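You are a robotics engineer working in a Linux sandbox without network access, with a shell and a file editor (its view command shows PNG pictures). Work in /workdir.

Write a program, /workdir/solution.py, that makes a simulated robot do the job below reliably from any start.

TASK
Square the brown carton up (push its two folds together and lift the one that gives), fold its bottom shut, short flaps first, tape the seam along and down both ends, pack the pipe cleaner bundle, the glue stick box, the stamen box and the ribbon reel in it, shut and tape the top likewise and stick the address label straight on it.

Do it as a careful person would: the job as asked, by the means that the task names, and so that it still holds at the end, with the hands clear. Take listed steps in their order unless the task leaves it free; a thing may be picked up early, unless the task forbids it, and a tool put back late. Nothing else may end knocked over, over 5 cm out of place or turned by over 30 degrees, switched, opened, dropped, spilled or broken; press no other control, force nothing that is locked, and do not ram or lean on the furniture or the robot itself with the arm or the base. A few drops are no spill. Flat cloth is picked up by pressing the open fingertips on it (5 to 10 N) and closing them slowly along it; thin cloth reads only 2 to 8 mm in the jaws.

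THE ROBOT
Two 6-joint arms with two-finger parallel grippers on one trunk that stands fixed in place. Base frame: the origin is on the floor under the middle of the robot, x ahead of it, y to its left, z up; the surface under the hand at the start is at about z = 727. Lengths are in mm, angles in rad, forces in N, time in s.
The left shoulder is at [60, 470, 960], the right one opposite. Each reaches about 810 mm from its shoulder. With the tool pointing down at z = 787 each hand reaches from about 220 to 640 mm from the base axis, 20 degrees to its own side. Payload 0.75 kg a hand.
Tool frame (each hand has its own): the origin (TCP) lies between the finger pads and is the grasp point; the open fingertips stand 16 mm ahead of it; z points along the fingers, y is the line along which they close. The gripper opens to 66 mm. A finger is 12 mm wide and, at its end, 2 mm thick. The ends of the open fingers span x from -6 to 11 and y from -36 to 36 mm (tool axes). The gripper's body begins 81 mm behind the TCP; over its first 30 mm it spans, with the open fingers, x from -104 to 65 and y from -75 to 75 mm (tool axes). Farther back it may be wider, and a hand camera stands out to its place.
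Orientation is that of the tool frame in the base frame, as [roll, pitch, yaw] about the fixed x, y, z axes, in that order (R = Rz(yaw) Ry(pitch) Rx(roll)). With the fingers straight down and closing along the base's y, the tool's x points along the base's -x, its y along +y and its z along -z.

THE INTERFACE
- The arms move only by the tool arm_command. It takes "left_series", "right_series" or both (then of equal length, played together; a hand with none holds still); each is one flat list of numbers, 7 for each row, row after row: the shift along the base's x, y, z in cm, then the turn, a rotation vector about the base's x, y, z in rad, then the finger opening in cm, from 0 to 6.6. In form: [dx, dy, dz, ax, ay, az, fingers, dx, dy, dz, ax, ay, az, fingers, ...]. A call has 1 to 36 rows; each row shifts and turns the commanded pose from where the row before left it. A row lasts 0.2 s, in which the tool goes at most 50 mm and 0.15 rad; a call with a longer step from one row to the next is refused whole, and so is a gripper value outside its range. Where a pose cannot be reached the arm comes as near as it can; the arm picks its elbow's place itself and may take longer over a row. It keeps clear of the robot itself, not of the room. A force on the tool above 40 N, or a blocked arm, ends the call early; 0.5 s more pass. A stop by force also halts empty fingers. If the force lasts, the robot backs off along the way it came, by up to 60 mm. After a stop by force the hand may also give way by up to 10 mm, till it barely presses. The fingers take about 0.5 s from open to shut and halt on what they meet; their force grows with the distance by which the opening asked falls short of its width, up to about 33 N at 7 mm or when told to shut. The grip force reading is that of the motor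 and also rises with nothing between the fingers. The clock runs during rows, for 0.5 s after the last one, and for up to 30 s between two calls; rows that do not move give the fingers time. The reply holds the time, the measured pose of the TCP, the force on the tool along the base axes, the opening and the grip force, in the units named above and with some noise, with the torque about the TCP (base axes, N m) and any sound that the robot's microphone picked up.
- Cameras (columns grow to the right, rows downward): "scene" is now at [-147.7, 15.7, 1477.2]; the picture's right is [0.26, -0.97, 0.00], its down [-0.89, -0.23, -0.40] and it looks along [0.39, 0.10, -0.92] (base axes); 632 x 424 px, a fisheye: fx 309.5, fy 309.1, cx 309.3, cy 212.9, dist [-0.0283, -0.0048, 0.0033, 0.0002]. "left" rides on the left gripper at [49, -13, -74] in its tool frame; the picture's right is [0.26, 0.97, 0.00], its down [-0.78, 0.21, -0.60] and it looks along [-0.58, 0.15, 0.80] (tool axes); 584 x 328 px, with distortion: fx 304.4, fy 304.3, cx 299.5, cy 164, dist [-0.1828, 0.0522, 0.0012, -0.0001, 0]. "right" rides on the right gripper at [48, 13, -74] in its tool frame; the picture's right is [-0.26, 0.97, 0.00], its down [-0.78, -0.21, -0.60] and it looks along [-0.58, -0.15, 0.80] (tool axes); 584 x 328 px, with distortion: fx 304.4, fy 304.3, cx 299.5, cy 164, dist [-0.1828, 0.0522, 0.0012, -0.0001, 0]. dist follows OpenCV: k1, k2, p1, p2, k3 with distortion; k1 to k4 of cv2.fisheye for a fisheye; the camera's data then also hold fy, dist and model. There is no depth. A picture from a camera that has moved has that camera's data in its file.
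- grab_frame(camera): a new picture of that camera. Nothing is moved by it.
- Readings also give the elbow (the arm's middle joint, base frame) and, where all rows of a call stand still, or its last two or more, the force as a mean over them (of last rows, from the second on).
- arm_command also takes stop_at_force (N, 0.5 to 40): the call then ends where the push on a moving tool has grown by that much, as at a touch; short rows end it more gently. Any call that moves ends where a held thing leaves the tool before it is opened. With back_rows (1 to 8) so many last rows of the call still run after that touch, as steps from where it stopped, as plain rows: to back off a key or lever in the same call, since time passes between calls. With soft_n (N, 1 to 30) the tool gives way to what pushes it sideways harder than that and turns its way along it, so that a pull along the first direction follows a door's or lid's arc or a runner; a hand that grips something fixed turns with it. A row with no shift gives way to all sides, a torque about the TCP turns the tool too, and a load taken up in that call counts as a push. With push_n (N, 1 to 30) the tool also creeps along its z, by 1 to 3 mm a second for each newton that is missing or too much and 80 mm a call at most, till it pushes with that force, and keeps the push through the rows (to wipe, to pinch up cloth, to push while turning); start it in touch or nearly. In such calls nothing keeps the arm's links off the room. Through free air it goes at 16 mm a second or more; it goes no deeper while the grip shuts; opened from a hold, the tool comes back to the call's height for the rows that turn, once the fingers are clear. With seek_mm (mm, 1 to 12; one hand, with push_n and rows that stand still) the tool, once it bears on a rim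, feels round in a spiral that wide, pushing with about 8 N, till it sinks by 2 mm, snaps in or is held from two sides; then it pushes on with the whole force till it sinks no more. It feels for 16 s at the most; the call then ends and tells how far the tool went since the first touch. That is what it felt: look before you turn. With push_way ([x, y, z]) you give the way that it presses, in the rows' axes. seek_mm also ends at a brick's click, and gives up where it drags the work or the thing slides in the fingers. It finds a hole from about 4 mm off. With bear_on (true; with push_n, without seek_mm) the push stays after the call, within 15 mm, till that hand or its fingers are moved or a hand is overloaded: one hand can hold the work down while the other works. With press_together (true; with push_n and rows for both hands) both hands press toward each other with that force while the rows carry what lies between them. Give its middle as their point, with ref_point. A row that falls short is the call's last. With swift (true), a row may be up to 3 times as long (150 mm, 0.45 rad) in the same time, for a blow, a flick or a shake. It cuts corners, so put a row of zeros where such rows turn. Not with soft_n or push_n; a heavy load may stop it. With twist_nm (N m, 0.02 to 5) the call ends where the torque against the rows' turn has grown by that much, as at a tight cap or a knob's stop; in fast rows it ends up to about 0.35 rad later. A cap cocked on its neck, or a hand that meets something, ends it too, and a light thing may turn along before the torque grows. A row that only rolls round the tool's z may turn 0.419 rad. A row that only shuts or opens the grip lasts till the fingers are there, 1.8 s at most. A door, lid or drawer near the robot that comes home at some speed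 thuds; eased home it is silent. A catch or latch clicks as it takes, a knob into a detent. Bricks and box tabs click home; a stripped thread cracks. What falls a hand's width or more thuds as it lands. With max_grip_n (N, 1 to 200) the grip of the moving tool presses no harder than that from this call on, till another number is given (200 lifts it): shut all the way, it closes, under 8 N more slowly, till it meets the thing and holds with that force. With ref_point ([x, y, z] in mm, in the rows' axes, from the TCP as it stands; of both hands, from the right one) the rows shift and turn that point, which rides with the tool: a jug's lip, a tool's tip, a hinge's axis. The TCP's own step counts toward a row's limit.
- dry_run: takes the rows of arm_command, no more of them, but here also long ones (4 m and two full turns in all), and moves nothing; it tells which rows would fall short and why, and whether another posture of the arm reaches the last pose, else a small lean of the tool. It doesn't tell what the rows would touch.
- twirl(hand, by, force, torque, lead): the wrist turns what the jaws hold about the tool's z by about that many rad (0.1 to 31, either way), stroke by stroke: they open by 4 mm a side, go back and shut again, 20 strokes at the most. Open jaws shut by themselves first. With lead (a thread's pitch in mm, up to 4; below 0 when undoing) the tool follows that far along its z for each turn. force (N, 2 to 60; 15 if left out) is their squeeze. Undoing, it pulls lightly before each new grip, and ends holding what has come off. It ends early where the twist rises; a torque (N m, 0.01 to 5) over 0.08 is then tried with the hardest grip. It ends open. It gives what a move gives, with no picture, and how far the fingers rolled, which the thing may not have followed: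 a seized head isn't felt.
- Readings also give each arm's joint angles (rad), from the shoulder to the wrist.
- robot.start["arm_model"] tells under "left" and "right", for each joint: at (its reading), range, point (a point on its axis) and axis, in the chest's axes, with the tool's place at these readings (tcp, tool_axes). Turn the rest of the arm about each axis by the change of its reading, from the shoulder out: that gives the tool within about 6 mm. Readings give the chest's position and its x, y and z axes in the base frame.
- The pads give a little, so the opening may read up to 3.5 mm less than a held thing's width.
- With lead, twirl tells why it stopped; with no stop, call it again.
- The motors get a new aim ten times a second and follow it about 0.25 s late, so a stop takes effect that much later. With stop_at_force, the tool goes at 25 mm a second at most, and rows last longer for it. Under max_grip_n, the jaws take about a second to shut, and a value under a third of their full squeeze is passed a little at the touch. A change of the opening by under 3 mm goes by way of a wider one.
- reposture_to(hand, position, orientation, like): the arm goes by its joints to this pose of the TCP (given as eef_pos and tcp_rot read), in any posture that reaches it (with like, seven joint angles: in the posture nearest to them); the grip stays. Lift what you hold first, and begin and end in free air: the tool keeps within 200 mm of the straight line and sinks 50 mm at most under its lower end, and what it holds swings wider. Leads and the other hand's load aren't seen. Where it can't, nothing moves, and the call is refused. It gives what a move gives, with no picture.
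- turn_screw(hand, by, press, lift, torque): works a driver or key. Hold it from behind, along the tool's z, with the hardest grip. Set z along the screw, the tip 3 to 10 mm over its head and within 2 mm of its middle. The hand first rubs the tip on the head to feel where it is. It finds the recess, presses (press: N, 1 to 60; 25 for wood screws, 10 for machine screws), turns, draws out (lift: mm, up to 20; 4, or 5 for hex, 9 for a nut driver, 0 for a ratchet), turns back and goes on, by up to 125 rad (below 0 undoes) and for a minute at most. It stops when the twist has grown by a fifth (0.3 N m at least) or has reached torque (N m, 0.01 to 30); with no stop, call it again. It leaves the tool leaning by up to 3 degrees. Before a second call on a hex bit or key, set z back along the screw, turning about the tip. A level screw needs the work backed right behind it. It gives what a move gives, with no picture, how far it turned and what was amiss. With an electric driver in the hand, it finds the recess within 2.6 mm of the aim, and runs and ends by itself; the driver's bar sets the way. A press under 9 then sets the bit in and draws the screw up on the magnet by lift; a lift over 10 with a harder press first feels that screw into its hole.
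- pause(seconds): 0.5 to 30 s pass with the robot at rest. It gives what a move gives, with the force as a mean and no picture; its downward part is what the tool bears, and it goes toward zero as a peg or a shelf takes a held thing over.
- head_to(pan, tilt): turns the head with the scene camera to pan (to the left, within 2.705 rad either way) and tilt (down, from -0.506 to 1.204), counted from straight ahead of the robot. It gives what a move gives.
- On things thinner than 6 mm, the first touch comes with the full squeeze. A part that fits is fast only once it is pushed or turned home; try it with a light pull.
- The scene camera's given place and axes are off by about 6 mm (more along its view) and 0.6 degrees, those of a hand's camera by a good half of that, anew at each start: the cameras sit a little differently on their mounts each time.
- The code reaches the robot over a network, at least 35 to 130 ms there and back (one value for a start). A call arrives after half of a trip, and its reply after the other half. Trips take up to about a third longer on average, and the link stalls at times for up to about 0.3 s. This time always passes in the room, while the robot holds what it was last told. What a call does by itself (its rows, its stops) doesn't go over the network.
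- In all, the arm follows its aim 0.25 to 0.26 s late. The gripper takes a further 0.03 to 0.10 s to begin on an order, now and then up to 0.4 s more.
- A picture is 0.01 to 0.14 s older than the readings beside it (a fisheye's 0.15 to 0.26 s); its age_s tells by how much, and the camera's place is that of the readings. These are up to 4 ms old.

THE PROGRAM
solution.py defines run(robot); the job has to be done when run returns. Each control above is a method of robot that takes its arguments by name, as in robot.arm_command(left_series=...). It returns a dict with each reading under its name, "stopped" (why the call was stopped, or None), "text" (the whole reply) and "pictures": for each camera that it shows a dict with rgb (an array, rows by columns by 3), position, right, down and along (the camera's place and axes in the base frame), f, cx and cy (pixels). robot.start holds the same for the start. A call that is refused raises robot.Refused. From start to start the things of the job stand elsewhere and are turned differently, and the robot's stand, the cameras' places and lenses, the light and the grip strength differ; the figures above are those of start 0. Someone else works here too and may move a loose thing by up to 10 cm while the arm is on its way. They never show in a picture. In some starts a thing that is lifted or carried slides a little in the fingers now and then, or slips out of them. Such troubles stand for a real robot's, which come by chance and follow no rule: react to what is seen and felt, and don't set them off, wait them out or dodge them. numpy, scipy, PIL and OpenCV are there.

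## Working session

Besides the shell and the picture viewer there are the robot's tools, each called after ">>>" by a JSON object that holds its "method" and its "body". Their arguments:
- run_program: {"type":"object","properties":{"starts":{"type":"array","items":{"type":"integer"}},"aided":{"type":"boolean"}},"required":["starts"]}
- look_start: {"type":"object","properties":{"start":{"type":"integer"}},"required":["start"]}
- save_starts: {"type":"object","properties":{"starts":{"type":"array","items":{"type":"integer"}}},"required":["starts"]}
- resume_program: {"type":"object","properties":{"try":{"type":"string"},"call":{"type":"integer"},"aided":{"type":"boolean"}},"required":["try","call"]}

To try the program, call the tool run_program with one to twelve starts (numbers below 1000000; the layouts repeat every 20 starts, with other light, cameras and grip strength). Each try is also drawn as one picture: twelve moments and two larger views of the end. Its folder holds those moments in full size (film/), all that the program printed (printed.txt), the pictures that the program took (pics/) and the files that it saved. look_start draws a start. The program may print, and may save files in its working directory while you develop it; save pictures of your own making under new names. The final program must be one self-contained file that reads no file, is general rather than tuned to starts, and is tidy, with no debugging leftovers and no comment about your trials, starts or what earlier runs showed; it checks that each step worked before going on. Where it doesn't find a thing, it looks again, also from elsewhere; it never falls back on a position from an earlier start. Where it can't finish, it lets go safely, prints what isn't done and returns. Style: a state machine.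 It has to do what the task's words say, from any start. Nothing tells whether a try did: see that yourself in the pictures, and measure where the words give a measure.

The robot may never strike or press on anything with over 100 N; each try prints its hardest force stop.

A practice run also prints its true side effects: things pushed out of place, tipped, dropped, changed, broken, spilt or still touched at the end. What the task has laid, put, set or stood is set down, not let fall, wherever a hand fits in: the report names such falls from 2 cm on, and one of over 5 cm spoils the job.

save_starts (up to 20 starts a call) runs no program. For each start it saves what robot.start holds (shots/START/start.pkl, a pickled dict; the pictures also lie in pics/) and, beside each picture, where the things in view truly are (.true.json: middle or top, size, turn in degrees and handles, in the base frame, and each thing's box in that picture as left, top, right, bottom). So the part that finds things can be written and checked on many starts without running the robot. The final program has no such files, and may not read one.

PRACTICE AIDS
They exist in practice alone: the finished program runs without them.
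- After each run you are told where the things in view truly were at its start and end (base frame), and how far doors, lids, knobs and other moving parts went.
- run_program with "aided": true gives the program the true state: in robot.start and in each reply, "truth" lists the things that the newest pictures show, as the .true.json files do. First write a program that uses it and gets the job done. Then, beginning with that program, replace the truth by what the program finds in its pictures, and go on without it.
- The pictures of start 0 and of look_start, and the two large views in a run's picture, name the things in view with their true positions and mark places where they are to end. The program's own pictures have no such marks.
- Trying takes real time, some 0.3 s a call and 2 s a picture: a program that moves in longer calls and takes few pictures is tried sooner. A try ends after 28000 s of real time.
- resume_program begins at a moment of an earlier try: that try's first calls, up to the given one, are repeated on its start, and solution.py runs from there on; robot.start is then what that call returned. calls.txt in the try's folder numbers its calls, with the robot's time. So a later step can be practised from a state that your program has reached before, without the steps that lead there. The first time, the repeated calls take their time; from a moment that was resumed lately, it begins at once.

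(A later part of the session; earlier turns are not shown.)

```bash
cd /workdir; ls dev dev/src; wc -l dev/src/*
```

```text
dev:
all.py
base0.py
bld
cal1.pkl
cal1.py
cal2.py
cal3.py
cal4.py
cal5.py
calall.py
e1.py
e2.py
e3.py
ed.py
fl
harness.py
jt.py
lay.py
lib.py
mk
mock.py
mock2.py
mock3.py
mock_more.py
mont.py
mv.py
new.py
ok_label.py
ok_long.py
ok_short.py
ok_square.py
ok_tape.py
ok_turn.py
plat.py
pr
raw.py
rl.py
src
st.py
t1.py
t2.py
t3.py
t4.py
t4b.py
t5.py
t6.py
tr.py
truth.py
tw.py
vis.py
x1.py
x_collect.py
x_exp.py
x_fine.py
x_job.py

dev/src:
10_base.py
20_rig.py
30_things.py
35_carton.py
40_bench.py
45_items.py
50_fold.py
60_tape.py
80_job.py
   303 dev/src/10_base.py
   234 dev/src/20_rig.py
   256 dev/src/30_things.py
   146 dev/src/35_carton.py
   174 dev/src/40_bench.py
   152 dev/src/45_items.py
   273 dev/src/50_fold.py
   329 dev/src/60_tape.py
   282 dev/src/80_job.py
  2149 total
```

```bash
cd /workdir/dev; cat src/10_base.py src/20_rig.py
```

```text
"""Set up, tape, pack, shut and label a carton with two arms.

The job is a state machine (class Job). Every state looks before it acts and
checks its result; one that fails is tried again a few times. Lengths are in
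mm and forces in N. Joint angles are in rad, all other angles in degrees.
"""
import copy
import itertools
import math
from collections import Counter, namedtuple

import cv2
import numpy as np
from scipy.optimize import least_squares
from scipy.spatial.transform import Rotation


class Trouble(Exception):
    """A step did not work."""


class OutOfReach(Trouble):
    """An arm cannot take a pose."""


class Stopped(Trouble):
    """The robot ended a move early."""


# ---------------------------------------------------------------- geometry

X, Y, Z = np.eye(3)
ZERO = np.zeros(3)
Pose = namedtuple("Pose", "p R grip", defaults=(None,))


def vec(*values):
    return np.array(values, float)


def norm(v):
    return float(np.linalg.norm(v))


def unit(v):
    return np.asarray(v, float) / norm(v)


def sin(degrees):
    return math.sin(math.radians(degrees))


def cos(degrees):
    return math.cos(math.radians(degrees))


def rx(a):
    return np.array([[1, 0, 0], [0, cos(a), -sin(a)], [0, sin(a), cos(a)]])


def ry(a):
    return np.array([[cos(a), 0, sin(a)], [0, 1, 0], [-sin(a), 0, cos(a)]])


def rz(a):
    return np.array([[cos(a), -sin(a), 0], [sin(a), cos(a), 0], [0, 0, 1]])


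def rotvec(matrix):
    return Rotation.from_matrix(matrix).as_rotvec()


def rotmat(vector):
    return cv2.Rodrigues(np.array(vector, float))[0]


def orthogonal(columns):
    u, _, v = np.linalg.svd(np.array(columns, float).T)
    return u @ v


def heading_of(v):
    return math.degrees(math.atan2(v[1], v[0]))


def wrap(angle, period=360):
    return (angle + period / 2) % period - period / 2


def at_height(point, z):
    return vec(point[0], point[1], z)


def lattice(*ranges):
    return np.array(list(itertools.product(*ranges)), float)


def aim(heading, pitch, roll=0):
    """Tool axes for fingers that point to a heading, by pitch below level.
    With no roll the hand's camera is underneath and the jaws close sideways."""
    return rz(heading) @ ry(pitch + 90) @ rz(roll)


def reach(point, axes, grip=None, part=(0, 0, 16)):
    """The pose that brings a part of the hand, by default its tip, to a point."""
    return Pose(np.asarray(point, float) - axes @ part, axes, grip)


def carried(pose, start, end):
    """A pose that rides along with a body from one place to another."""
    turn = end.R @ start.R.T
    return Pose(end.p + turn @ (pose.p - start.p), turn @ pose.R, pose.grip)


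def shifted(pose, shift, grip=None):
    return Pose(pose.p + shift, pose.R, pose.grip if grip is None else grip)


# -------------------------------------------------------------------- arms

HANDS = ("left", "right")
SIDE = {"left": 1, "right": -1}
OPEN = 66
UPPER_ARM, FOREARM, HAND, CRANK = 305.94, 300.0, 199.8, 11.247
LONGEST = 593                    # from shoulder to wrist, with the elbow still bent enough
JOINT_RANGE = np.array([[-3.054, 3.054], [-1.815, 1.262], [0.035, 3.106],
                        [-3.054, 3.054], [-1.833, 2.199], [-3.054, 3.054]])
JOINT_STIFFNESS = vec(43, 265, 227, 78, 37, 10.4) * 1000
JOINT_FRICTION = vec(2.5, 3.7, 6, 3, 4.3, 2.7) / 1000
FRICTION_PER_SAG = vec(0, 0.52, 0.2, 0.2, 0, 0.3)
SAG_PER_LEVER = np.array([[0, 0, 0, 0], [11.6, 13, 0.6, 0], [0, 6, 2, 0],
                          [0, 0, 8, 0], [0, 0, 6.5, 0], [0, 0, 0, -3]]) / 1000
HAND_BODY = np.vstack([lattice((-26, 23), range(-75, 76, 30), (-80, -105)),
                       lattice((65,), (-22, 22), (-72, -110)),
                       lattice((-101,), (-21, 21), (-96,)), lattice((-111,), (-21, 21), (-117, -135)),
                       lattice((-25, 25), (-28, 28), (-200,))])
FINGER = np.vstack([lattice((-5, 11), (-1, 4), (17,)), lattice((-10, 20), (1, 17), (-20,)),
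                    lattice((-15, 29), (3, 27), (-50,)), lattice((-5, 29), (4, 28), (-75,))])
NOTHING = np.zeros((0, 3))


def hand_points(pose, cargo=NOTHING):
    """Points on the outside of a hand, and of what it holds."""
    finger = FINGER + Y * (OPEN if pose.grip is None else pose.grip) / 2
    finger = np.linspace(finger[:-4], finger[4:], 4).reshape(-1, 3)
    return pose.p + np.vstack([finger, finger * (1, -1, 1), HAND_BODY, cargo]) @ pose.R.T


class Arm:
    """One arm's kinematics and calibration, and what it was last told."""

    def __init__(self, name, shoulder):
        side = SIDE[name]
        self.name = name
        self.shoulder = shoulder
        self.signs = vec(-side, 1, 1, -side, 1, -side)
        self.offset = np.zeros(6)        # true joint angles less their readings
        self.mount = None                # the hand camera's pose in the tool frame
        self.readings = np.zeros(6)
        self.drive = np.zeros(6)         # the way each joint last turned, -1 to 1
        self.command, self.goal = None, Pose(ZERO, np.eye(3), OPEN)
        self.trims = 0
        self.push = ZERO
        self.carry()

    def carry(self, cargo=NOTHING, weight=0.0, middle=ZERO, tip=(0, 0, 16)):
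        """Set the load: its outline, weight and middle, and the point of it that presses."""
        self.cargo, self.weight, self.middle, self.tip = cargo, weight, middle, vec(*tip)

    @property
    def loaded(self):
        return len(self.cargo) > 0

    def chain(self, joints):
        """Joint axes, a point on each of them, and the tool's axes."""
        q = np.degrees(joints * self.signs)
        base = rz(q[0])
        elbow = self.shoulder + base @ ry(q[1] + CRANK) @ Z * UPPER_ARM
        fore = base @ ry(q[1] + q[2] - 90)
        wrist = elbow + fore[:, 0] * FOREARM
        hand = fore @ rx(q[3]) @ ry(q[4])
        axes = np.array([Z, base[:, 1], base[:, 1], fore[:, 0], hand[:, 1], hand[:, 0]])
        points = np.array([self.shoulder, self.shoulder, elbow, wrist, wrist, wrist])
        return axes * self.signs[:, None], points, hand @ rx(q[5]) @ ry(90)

    def forward(self, joints):
        _, points, tool = self.chain(joints)
        return Pose(points[-1] + tool[:, 2] * HAND, tool)

    def stretch(self, pose):
        return norm(pose.p - pose.R[:, 2] * HAND - self.shoulder)

    def inverse(self, pose, near=None, bend=1):
        """Joint angles for a pose: nearest to near, else with the wrist bent forward (1) or back."""
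        wrist = pose.p - pose.R[:, 2] * HAND - self.shoulder
        span = norm(wrist)
        if not 100 < span < UPPER_ARM + FOREARM - 1:
            raise OutOfReach(f"the {self.name} arm does not reach {pose.p.round()}")
        rise = math.acos((UPPER_ARM**2 + span**2 - FOREARM**2) / (2 * UPPER_ARM * span))
        crook = math.acos((UPPER_ARM**2 + FOREARM**2 - span**2) / (2 * UPPER_ARM * FOREARM))
        swing = heading_of(wrist)
        lift = math.degrees(math.acos(wrist[2] / span) - rise) - CRANK
        elbow = 180 - math.degrees(crook) + CRANK
        m = (rz(swing) @ ry(lift + elbow - 90)).T @ pose.R @ ry(-90)
        ways = [self.signs * [*np.radians([swing, lift, elbow]),
                              math.atan2(s * m[1, 0], -s * m[2, 0]),
                              s * math.acos(np.clip(m[0, 0], -1, 1)),
                              math.atan2(s * m[0, 1], s * m[0, 2])] for s in (bend, -bend)]
        return ways[0] if near is None else min(ways, key=lambda q: abs(q - near).max())

    def slack(self, joints):
        read = joints - self.offset
        return min((read - JOINT_RANGE[:, 0]).min(), (JOINT_RANGE[:, 1] - read).min())

    def can_reach(self, *poses, stretch=LONGEST):
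        return all(110 < self.stretch(pose) < stretch and self.slack(self.inverse(pose)) > 0.06
                   for pose in poses)

    def pose(self):
        return self.forward(self.readings + self.offset)

    def lead(self, joints, drive, push):
        """How far the soft joints have to be told beyond the angles wanted, to
        make up for their sag and friction and for the load, and to push."""
        axes, points, tool = self.chain(joints)
        links = np.array([(points[2] - points[0]) / UPPER_ARM,
                          (points[3] - points[2]) / FOREARM, tool[:, 2], tool[:, 0]])
        levers = np.outer(axes[:, 1], links[:, 0]) - np.outer(axes[:, 0], links[:, 1])
        sag = (levers * SAG_PER_LEVER).sum(1)
        friction = JOINT_FRICTION + abs(sag) * FRICTION_PER_SAG
        tcp = points[-1] + tool[:, 2] * HAND
        torque = (np.cross(axes, tcp + tool @ self.tip - points) @ push
                  + np.cross(axes, tcp + tool @ self.middle - points) @ Z * self.weight)
        return 0.85 * friction * drive - sag + torque / JOINT_STIFFNESS

    def resync(self):
        """Work out from the readings what the arm is being told."""
        self.push, self.trims, self.goal = ZERO, 0, self.pose()._replace(grip=self.goal.grip)
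        self.command = self.forward(self.readings + self.lead(self.readings, self.drive, ZERO))

    def trim(self):
        """After a move through free air, learn from what is left of the way."""
        gain = max(0.3, 0.9 / (1 + self.trims))
        now = self.pose()
        self.trims += 1
        self.command = Pose(self.command.p + gain * (now.p - self.goal.p),
                            rotmat(gain * rotvec(now.R @ self.goal.R.T)) @ self.command.R)

    def row(self, pose, joints, before, push):
        """The row of arm_command that takes the hand one step on, to a true pose."""
        self.drive = np.clip(self.drive + (joints - before) / 0.004, -1, 1)
        told = self.forward(joints - self.offset + self.lead(joints, self.drive, push))
        shift, turn = told.p - self.command.p, rotvec(told.R @ self.command.R.T)
        shift *= 49 / max(49, norm(shift))
        turn *= 0.148 / max(0.148, norm(turn))
        self.command = Pose(self.command.p + shift, rotmat(turn) @ self.command.R)
        self.goal, self.push = pose, push
        return [float(v) for v in (*shift / 10, *turn, min(pose.grip / 10, 6.6))]

    def points(self, pose):
        """Points on the hand, on what it holds and under the forearm."""
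        axes, joints, _ = self.chain(self.inverse(pose))
        forearm = np.linspace(joints[2], joints[3], 8)[2:, None] + np.outer((-28, 28), axes[1]) - 28 * Z
        return np.vstack([hand_points(pose, self.cargo), *forearm])

    def lowest(self, pose):
        return hand_points(pose, self.cargo)[:, 2].min()

    def leaned(self, pose):
        """A pose, leant by up to 12 degrees about its tip if it is at the edge of reach."""
        tip = pose.p + 16 * pose.R[:, 2]
        for _ in range(52):
            if self.stretch(pose) < LONGEST:
                break
            turn = rotmat(0.004 * unit(np.cross(pose.R[:, 2], tip - self.shoulder)))
            pose = reach(tip, turn @ pose.R, pose.grip)
        return pose

    def raised(self, pose, level):
        """A pose lifted till the hand is above a level, and drawn in if that is out of reach."""
        pose = shifted(pose, Z * max(0, level - self.lowest(pose)))
        while self.stretch(pose) > LONGEST:
            wrist = pose.p - pose.R[:, 2] * HAND
            pose = shifted(pose, 4 * unit(at_height(self.shoulder + 240 * X - wrist, 0)))
        return pose

    def swing(self, start, target, count, bend):
        """Poses to a target with the wrist's joints turning evenly and the wrist on a
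        straight line, raised where the hand would dip under its two ends."""
        first, last = self.inverse(start, self.readings), self.inverse(target, bend=bend)
        poses = []
        for share in np.linspace(0, 1, count + 1)[1:]:
            ends = ((1 - share, start), (share, target))
            axes = self.forward(first + share * (last - first)).R
            wrist = sum(k * (end.p - end.R[:, 2] * HAND) for k, end in ends)
            joints = self.inverse(Pose(wrist + axes[:, 2] * HAND, axes))
            joints[3:] = (first + share * (last - first))[3:]
            floor = sum(k * self.lowest(end) for k, end in ends) - 3
            while (self.lowest(pose := self.forward(joints)._replace(grip=target.grip)) < floor
                   and joints[1] > -1.5):
                joints[1] -= 0.01
            poses.append(pose)
        return poses
# ----------------------------------------------------------------- cameras

# Colours as log(red / green), log(blue / green) and log(green / the table's green).
PALETTE = [("brown", 0.2, -0.32, 0.0), ("brown", 0.2, -0.28, -0.7), ("orange", 0.42, -0.78, -0.2),
           ("slate", -0.22, 0.21, -0.4), ("blue", -0.42, 0.34, -0.2), ("blue", -0.8, 0.42, -0.2),
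           ("pale", -0.2, 0.16, 0.35), ("lilac", 0.11, 0.24, 0.1), ("pink", 0.27, 0.11, 0.1),
           ("red", 0.8, 0.1, -0.7), ("white", 0.0, 0.0, 0.5), ("dark", -0.04, 0.04, -0.6),
           ("green", -0.3, -0.15, -0.3)]


class Camera:
    """A picture with the place and the lens of the camera that took it."""

    def __init__(self, picture):
        self.p = vec(*picture["position"])
        self.R = orthogonal([picture["right"], picture["down"], picture["along"]])
        self.given = Pose(self.p, self.R)
        self.focal = vec(picture["f"], picture["fy"])
        self.centre = vec(picture["cx"], picture["cy"])
        self.lens = vec(*picture["dist"])
        self.fisheye = picture["model"] == "fisheye"
        self.rgb = np.asarray(picture["rgb"], np.float32)
        self.clear = np.ones(self.rgb.shape[:2], np.float32)   # 0 where the robot is in the way
        smooth = cv2.GaussianBlur(self.rgb, (0, 0), 0.7)
        self.slopes = np.dstack(np.gradient(smooth[..., ::2], axis=(1, 0)))
        logs = np.log(smooth + 8)
        tint = np.dstack([logs[..., 0] - logs[..., 1], logs[..., 2] - logs[..., 1], logs[..., 1]])
        brown = (abs(tint[..., 0] - 0.2) < 0.13) & (abs(tint[..., 1] + 0.32) < 0.14)
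        usual = np.median(tint[brown], axis=0) if brown.mean() > 0.03 else vec(0.2, -0.32, 4.9)
        self.tint = (tint - usual + PALETTE[0][1:]).astype(np.float32)
        self.classes = np.argmin([((self.tint - entry[1:]) ** 2) @ (1, 1, 0.03)
                                  for entry in PALETTE], axis=0)

    def colour(self, names):
        """1 where the picture has one of these colours, else 0."""
        return np.float32([entry[0] in names.split() for entry in PALETTE])[self.classes] * self.clear

    def placed(self, position, axes):
        other = copy.copy(self)
        other.p, other.R = position, axes
        return other

    def project(self, points):
        v = (np.asarray(points, float) - self.p) @ self.R
        k = self.lens
        if self.fisheye:
            r = np.hypot(v[..., 0], v[..., 1]) + 1e-9
            t = np.arctan2(r, v[..., 2])
            flat = v[..., :2] * (t * np.polyval([*k[::-1], 1], t * t) / r)[..., None]
        else:
            depth = np.maximum(v[..., 2], 0.3 * np.hypot(v[..., 0], v[..., 1]) + 1e-9)
            x, y = v[..., 0] / depth, v[..., 1] / depth
            r2 = x * x + y * y
            scale = 1 + r2 * (k[0] + r2 * (k[1] + r2 * k[4]))
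            flat = np.stack([x * scale + 2 * k[2] * x * y + k[3] * (r2 + 2 * x * x),
                             y * scale + 2 * k[3] * x * y + k[2] * (r2 + 2 * y * y)], -1)
        return flat * self.focal + self.centre

    def hide(self, corners):
        """Mark what a convex body covers in the picture."""
        points = np.linspace(corners[:, None], corners[None], 7).reshape(-1, 3)
        v = (points - self.p) @ self.R
        points = points[v[:, 2] > 0.45 * np.hypot(v[:, 0], v[:, 1])]
        if len(points):
            hull = cv2.convexHull(self.project(points).astype(np.int32))
            cv2.fillConvexPoly(self.clear, hull, 0)
            cv2.polylines(self.clear, [hull], True, 0, 3 if self.fisheye else 21)


def sample(image, pixels):
    """The image's values at any array of pixel positions; zero outside it."""
    pixels = np.asarray(pixels, np.float32)
    count = pixels[..., 0].size
    grid = np.resize(pixels, (count // 1024 + 1, min(count, 1024), 2))
    values = cv2.remap(image, grid, None, cv2.INTER_LINEAR)
    return values.reshape(-1, *image.shape[2:])[:count].reshape(*pixels.shape[:-1],
                                                                *image.shape[2:])


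# ------------------------------------------------------------------- robot

PLATFORM = lattice((-100, 176), (-610, 610), (770, 828))          # the slab that the arms stand on
BALL = np.array([unit(v) for v in itertools.product((-1, 0, 1), repeat=3) if sum(map(abs, v)) % 2])


class Rig:
    """The robot, moved by where its hands truly are."""

    def __init__(self, robot):
        self.robot = robot
        self.reply = robot.start
        self.heard = []
        self.scene_shift, self.scene_turn = ZERO, np.eye(3)
        chest = vec(*self.reply["chest position"]).round()
        self.arms = {hand: Arm(hand, chest + (60, 470 * SIDE[hand], 0)) for hand in HANDS}
        self.take(self.reply)
        for hand, arm in self.arms.items():
            arm.resync()
            camera = Camera(robot.start["pictures"][hand])
            arm.mount = Pose((camera.p - arm.goal.p) @ arm.goal.R, arm.goal.R.T @ camera.R)

    def take(self, reply):
        self.reply = reply
        for hand, arm in self.arms.items():
            arm.readings = np.delete(vec(*reply[hand + "_joint angles"]), 2)
        for line in reply.get("text", "").splitlines():
            if line.startswith("heard:"):
                self.heard += line[6:].replace(",", " ").split()

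    def width(self, hand):
        return self.reply[hand + "_grip_width"]

    def miss(self, hand):
        """From where a hand's tip was sent to where it is."""
        arm = self.arms[hand]
        now = arm.pose()
        return now.p - arm.goal.p + (now.R - arm.goal.R) @ arm.tip

    def move(self, paths, step=35, turn=0.11, rows=1, hold=0, push=None, trim=False, **options):
        """Lead hands through poses on straight lines, by step mm and turn rad a row
        at most. push gives the force that a hand builds up on the way."""
        paths = {hand: [way] if isinstance(way, Pose) else way for hand, way in paths.items()}
        steps = self._steps(self._divide(paths, step, turn, rows), push or {}, hold)
        for start in range(0, max(map(len, steps.values())), 36):
            series = {hand + "_series": [v for s in some[start:start + 36]
                                         for v in self.arms[hand].row(*s)]
                      for hand, some in steps.items()}
            self.take(self.robot.arm_command(**series, **options))
            if self.reply["stopped"] or "out of reach" in self.reply["text"]:
                self._halt(paths, self.reply["stopped"] or "an arm fell short of a pose")
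        if trim:
            if max(norm(self.miss(hand)) for hand in paths) > 45:
                self._halt(paths, "a hand did not get to where it was sent")
            for hand in paths:
                self.arms[hand].trim()

    def _halt(self, hands, why):
        for hand in hands:
            self.arms[hand].resync()
        raise Stopped(why)

    def _steps(self, plans, push, hold):
        """For each hand and row the pose, the joints' angles after and before it, and the
        push. Rows are put in where a joint would have to turn too fast."""
        joints = {}
        for hand, plan in plans.items():
            arm = self.arms[hand]
            way = joints[hand] = [arm.inverse(arm.goal, arm.readings)]
            for pose in plan:
                way.append(arm.inverse(pose, way[-1]))
                if arm.slack(way[-1]) < min(0.02, arm.slack(way[0])) or abs(way[-1] - way[-2]).max() > math.pi:
                    raise OutOfReach(f"the {hand} arm would run into a joint's stop")
        counts = 1 + abs(np.diff(np.hstack(list(joints.values())), axis=0)).max(1) // 0.24
        steps = {hand: [] for hand in plans}
        for hand, plan in plans.items():
            before, way = self.arms[hand].push, joints[hand]
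            forces = np.linspace(before, push.get(hand, before), len(way))[1:]
            for pose, first, last, force, count in zip(plan, way, way[1:], forces, counts):
                between = np.linspace(first, last, int(count) + 1)
                steps[hand] += [(pose, b, a, force) for a, b in zip(between, between[1:])]
            steps[hand] += [(plan[-1], way[-1], way[-1], forces[-1])] * hold
        return steps

    def _divide(self, paths, step, turn, rows):
        """One pose a row for each hand, all hands passing their n-th pose together."""
        plans = {hand: [self.arms[hand].goal] for hand in paths}
        for n in range(max(map(len, paths.values()))):
            legs = {hand: (plans[hand][-1], way[min(n, len(way) - 1)])
                    for hand, way in paths.items()}
            count = math.ceil(max(max(rows, norm(b.p - a.p) / step, norm(rotvec(b.R @ a.R.T)) / turn)
                                  for a, b in legs.values()))
            for hand, (a, b) in legs.items():
                grip = a.grip if b.grip is None else b.grip
                about = rotvec(b.R @ a.R.T)
                plans[hand] += [Pose(a.p + k * (b.p - a.p), rotmat(k * about) @ a.R, grip)
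                                for k in np.linspace(0, 1, count + 1)[1:]]
        return {hand: list(map(self.arms[hand].leaned, plan[1:])) for hand, plan in plans.items()}

    def travel(self, targets, bend=1, pace=0.125, **options):
        """Bring hands to other postures through free air."""
        arms = {hand: self.arms[hand] for hand in targets}
        count = 1
        for hand, arm in arms.items():
            way = [arm.goal] + arm.swing(arm.goal, targets[hand], 8, bend)
            for a, b in zip(way, way[1:]):
                count = max(count, 8 * norm(rotvec(b.R @ a.R.T)) / pace,
                            8 * norm(b.p - a.p) / (330 * pace))
            change = arm.inverse(targets[hand], bend=bend) - arm.readings
            count = max(count, abs(change).max() / (1.5 * pace))
        self.move({hand: arm.swing(arm.goal, targets[hand], math.ceil(count), bend)
                   for hand, arm in arms.items()}, step=48, turn=0.145, trim=True, **options)

    def lower(self, hand, pose, force=0):
        """Bring a hand down on something, slowly at the end, and press on it."""
        self.move({hand: shifted(pose, Z * 10)}, step=16)
        self.move({hand: pose}, rows=4 + round(force / 3), push={hand: -force * Z})

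    def release(self, hand, by):
        """Stop pressing, and open the jaws a little."""
        arm = self.arms[hand]
        arm.carry()
        self.move({hand: arm.goal._replace(grip=min(OPEN, self.width(hand) + by))}, hold=3,
                  push={hand: ZERO})

    def back_off(self, hand, distance):
        goal = self.arms[hand].goal
        self.move({hand: shifted(goal, -distance * goal.R[:, 2])}, step=20, push={hand: ZERO})

    def locate(self, name, camera, readings=None):
        """The camera put where it truly was when its arm had these readings."""
        if name == "scene":
            return camera.placed(camera.given.p + self.scene_shift, self.scene_turn @ camera.given.R)
        arm = self.arms[name]
        tool = arm.forward((arm.readings if readings is None else readings) + arm.offset)
        return camera.placed(tool.p + tool.R @ arm.mount.p, tool.R @ arm.mount.R)

    def picture(self, name):
        """A new picture, with the camera where it truly is and the robot masked out."""
        camera = self.locate(name, Camera(self.robot.grab_frame(camera=name)["pictures"][name]))
        for y in np.linspace(-0.9, 0.9, 10):
            camera.hide(PLATFORM * (1, 0.1, 1) + Y * y * PLATFORM[-1, 1])
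        for hand, arm in self.arms.items():
            tool = arm.pose()
            for side in (1, -1):
                finger = (FINGER + Y * self.width(hand) / 2) * (1, side, 1)
                camera.hide(tool.p + finger @ tool.R.T)
            if hand != name:
                camera.hide(tool.p + HAND_BODY @ tool.R.T)
                joints = arm.chain(arm.readings + arm.offset)[1]
                for ends in (joints[1:3], joints[2:4]):
                    camera.hide((ends[:, None] + 42 * BALL).reshape(-1, 3))
        return camera
```

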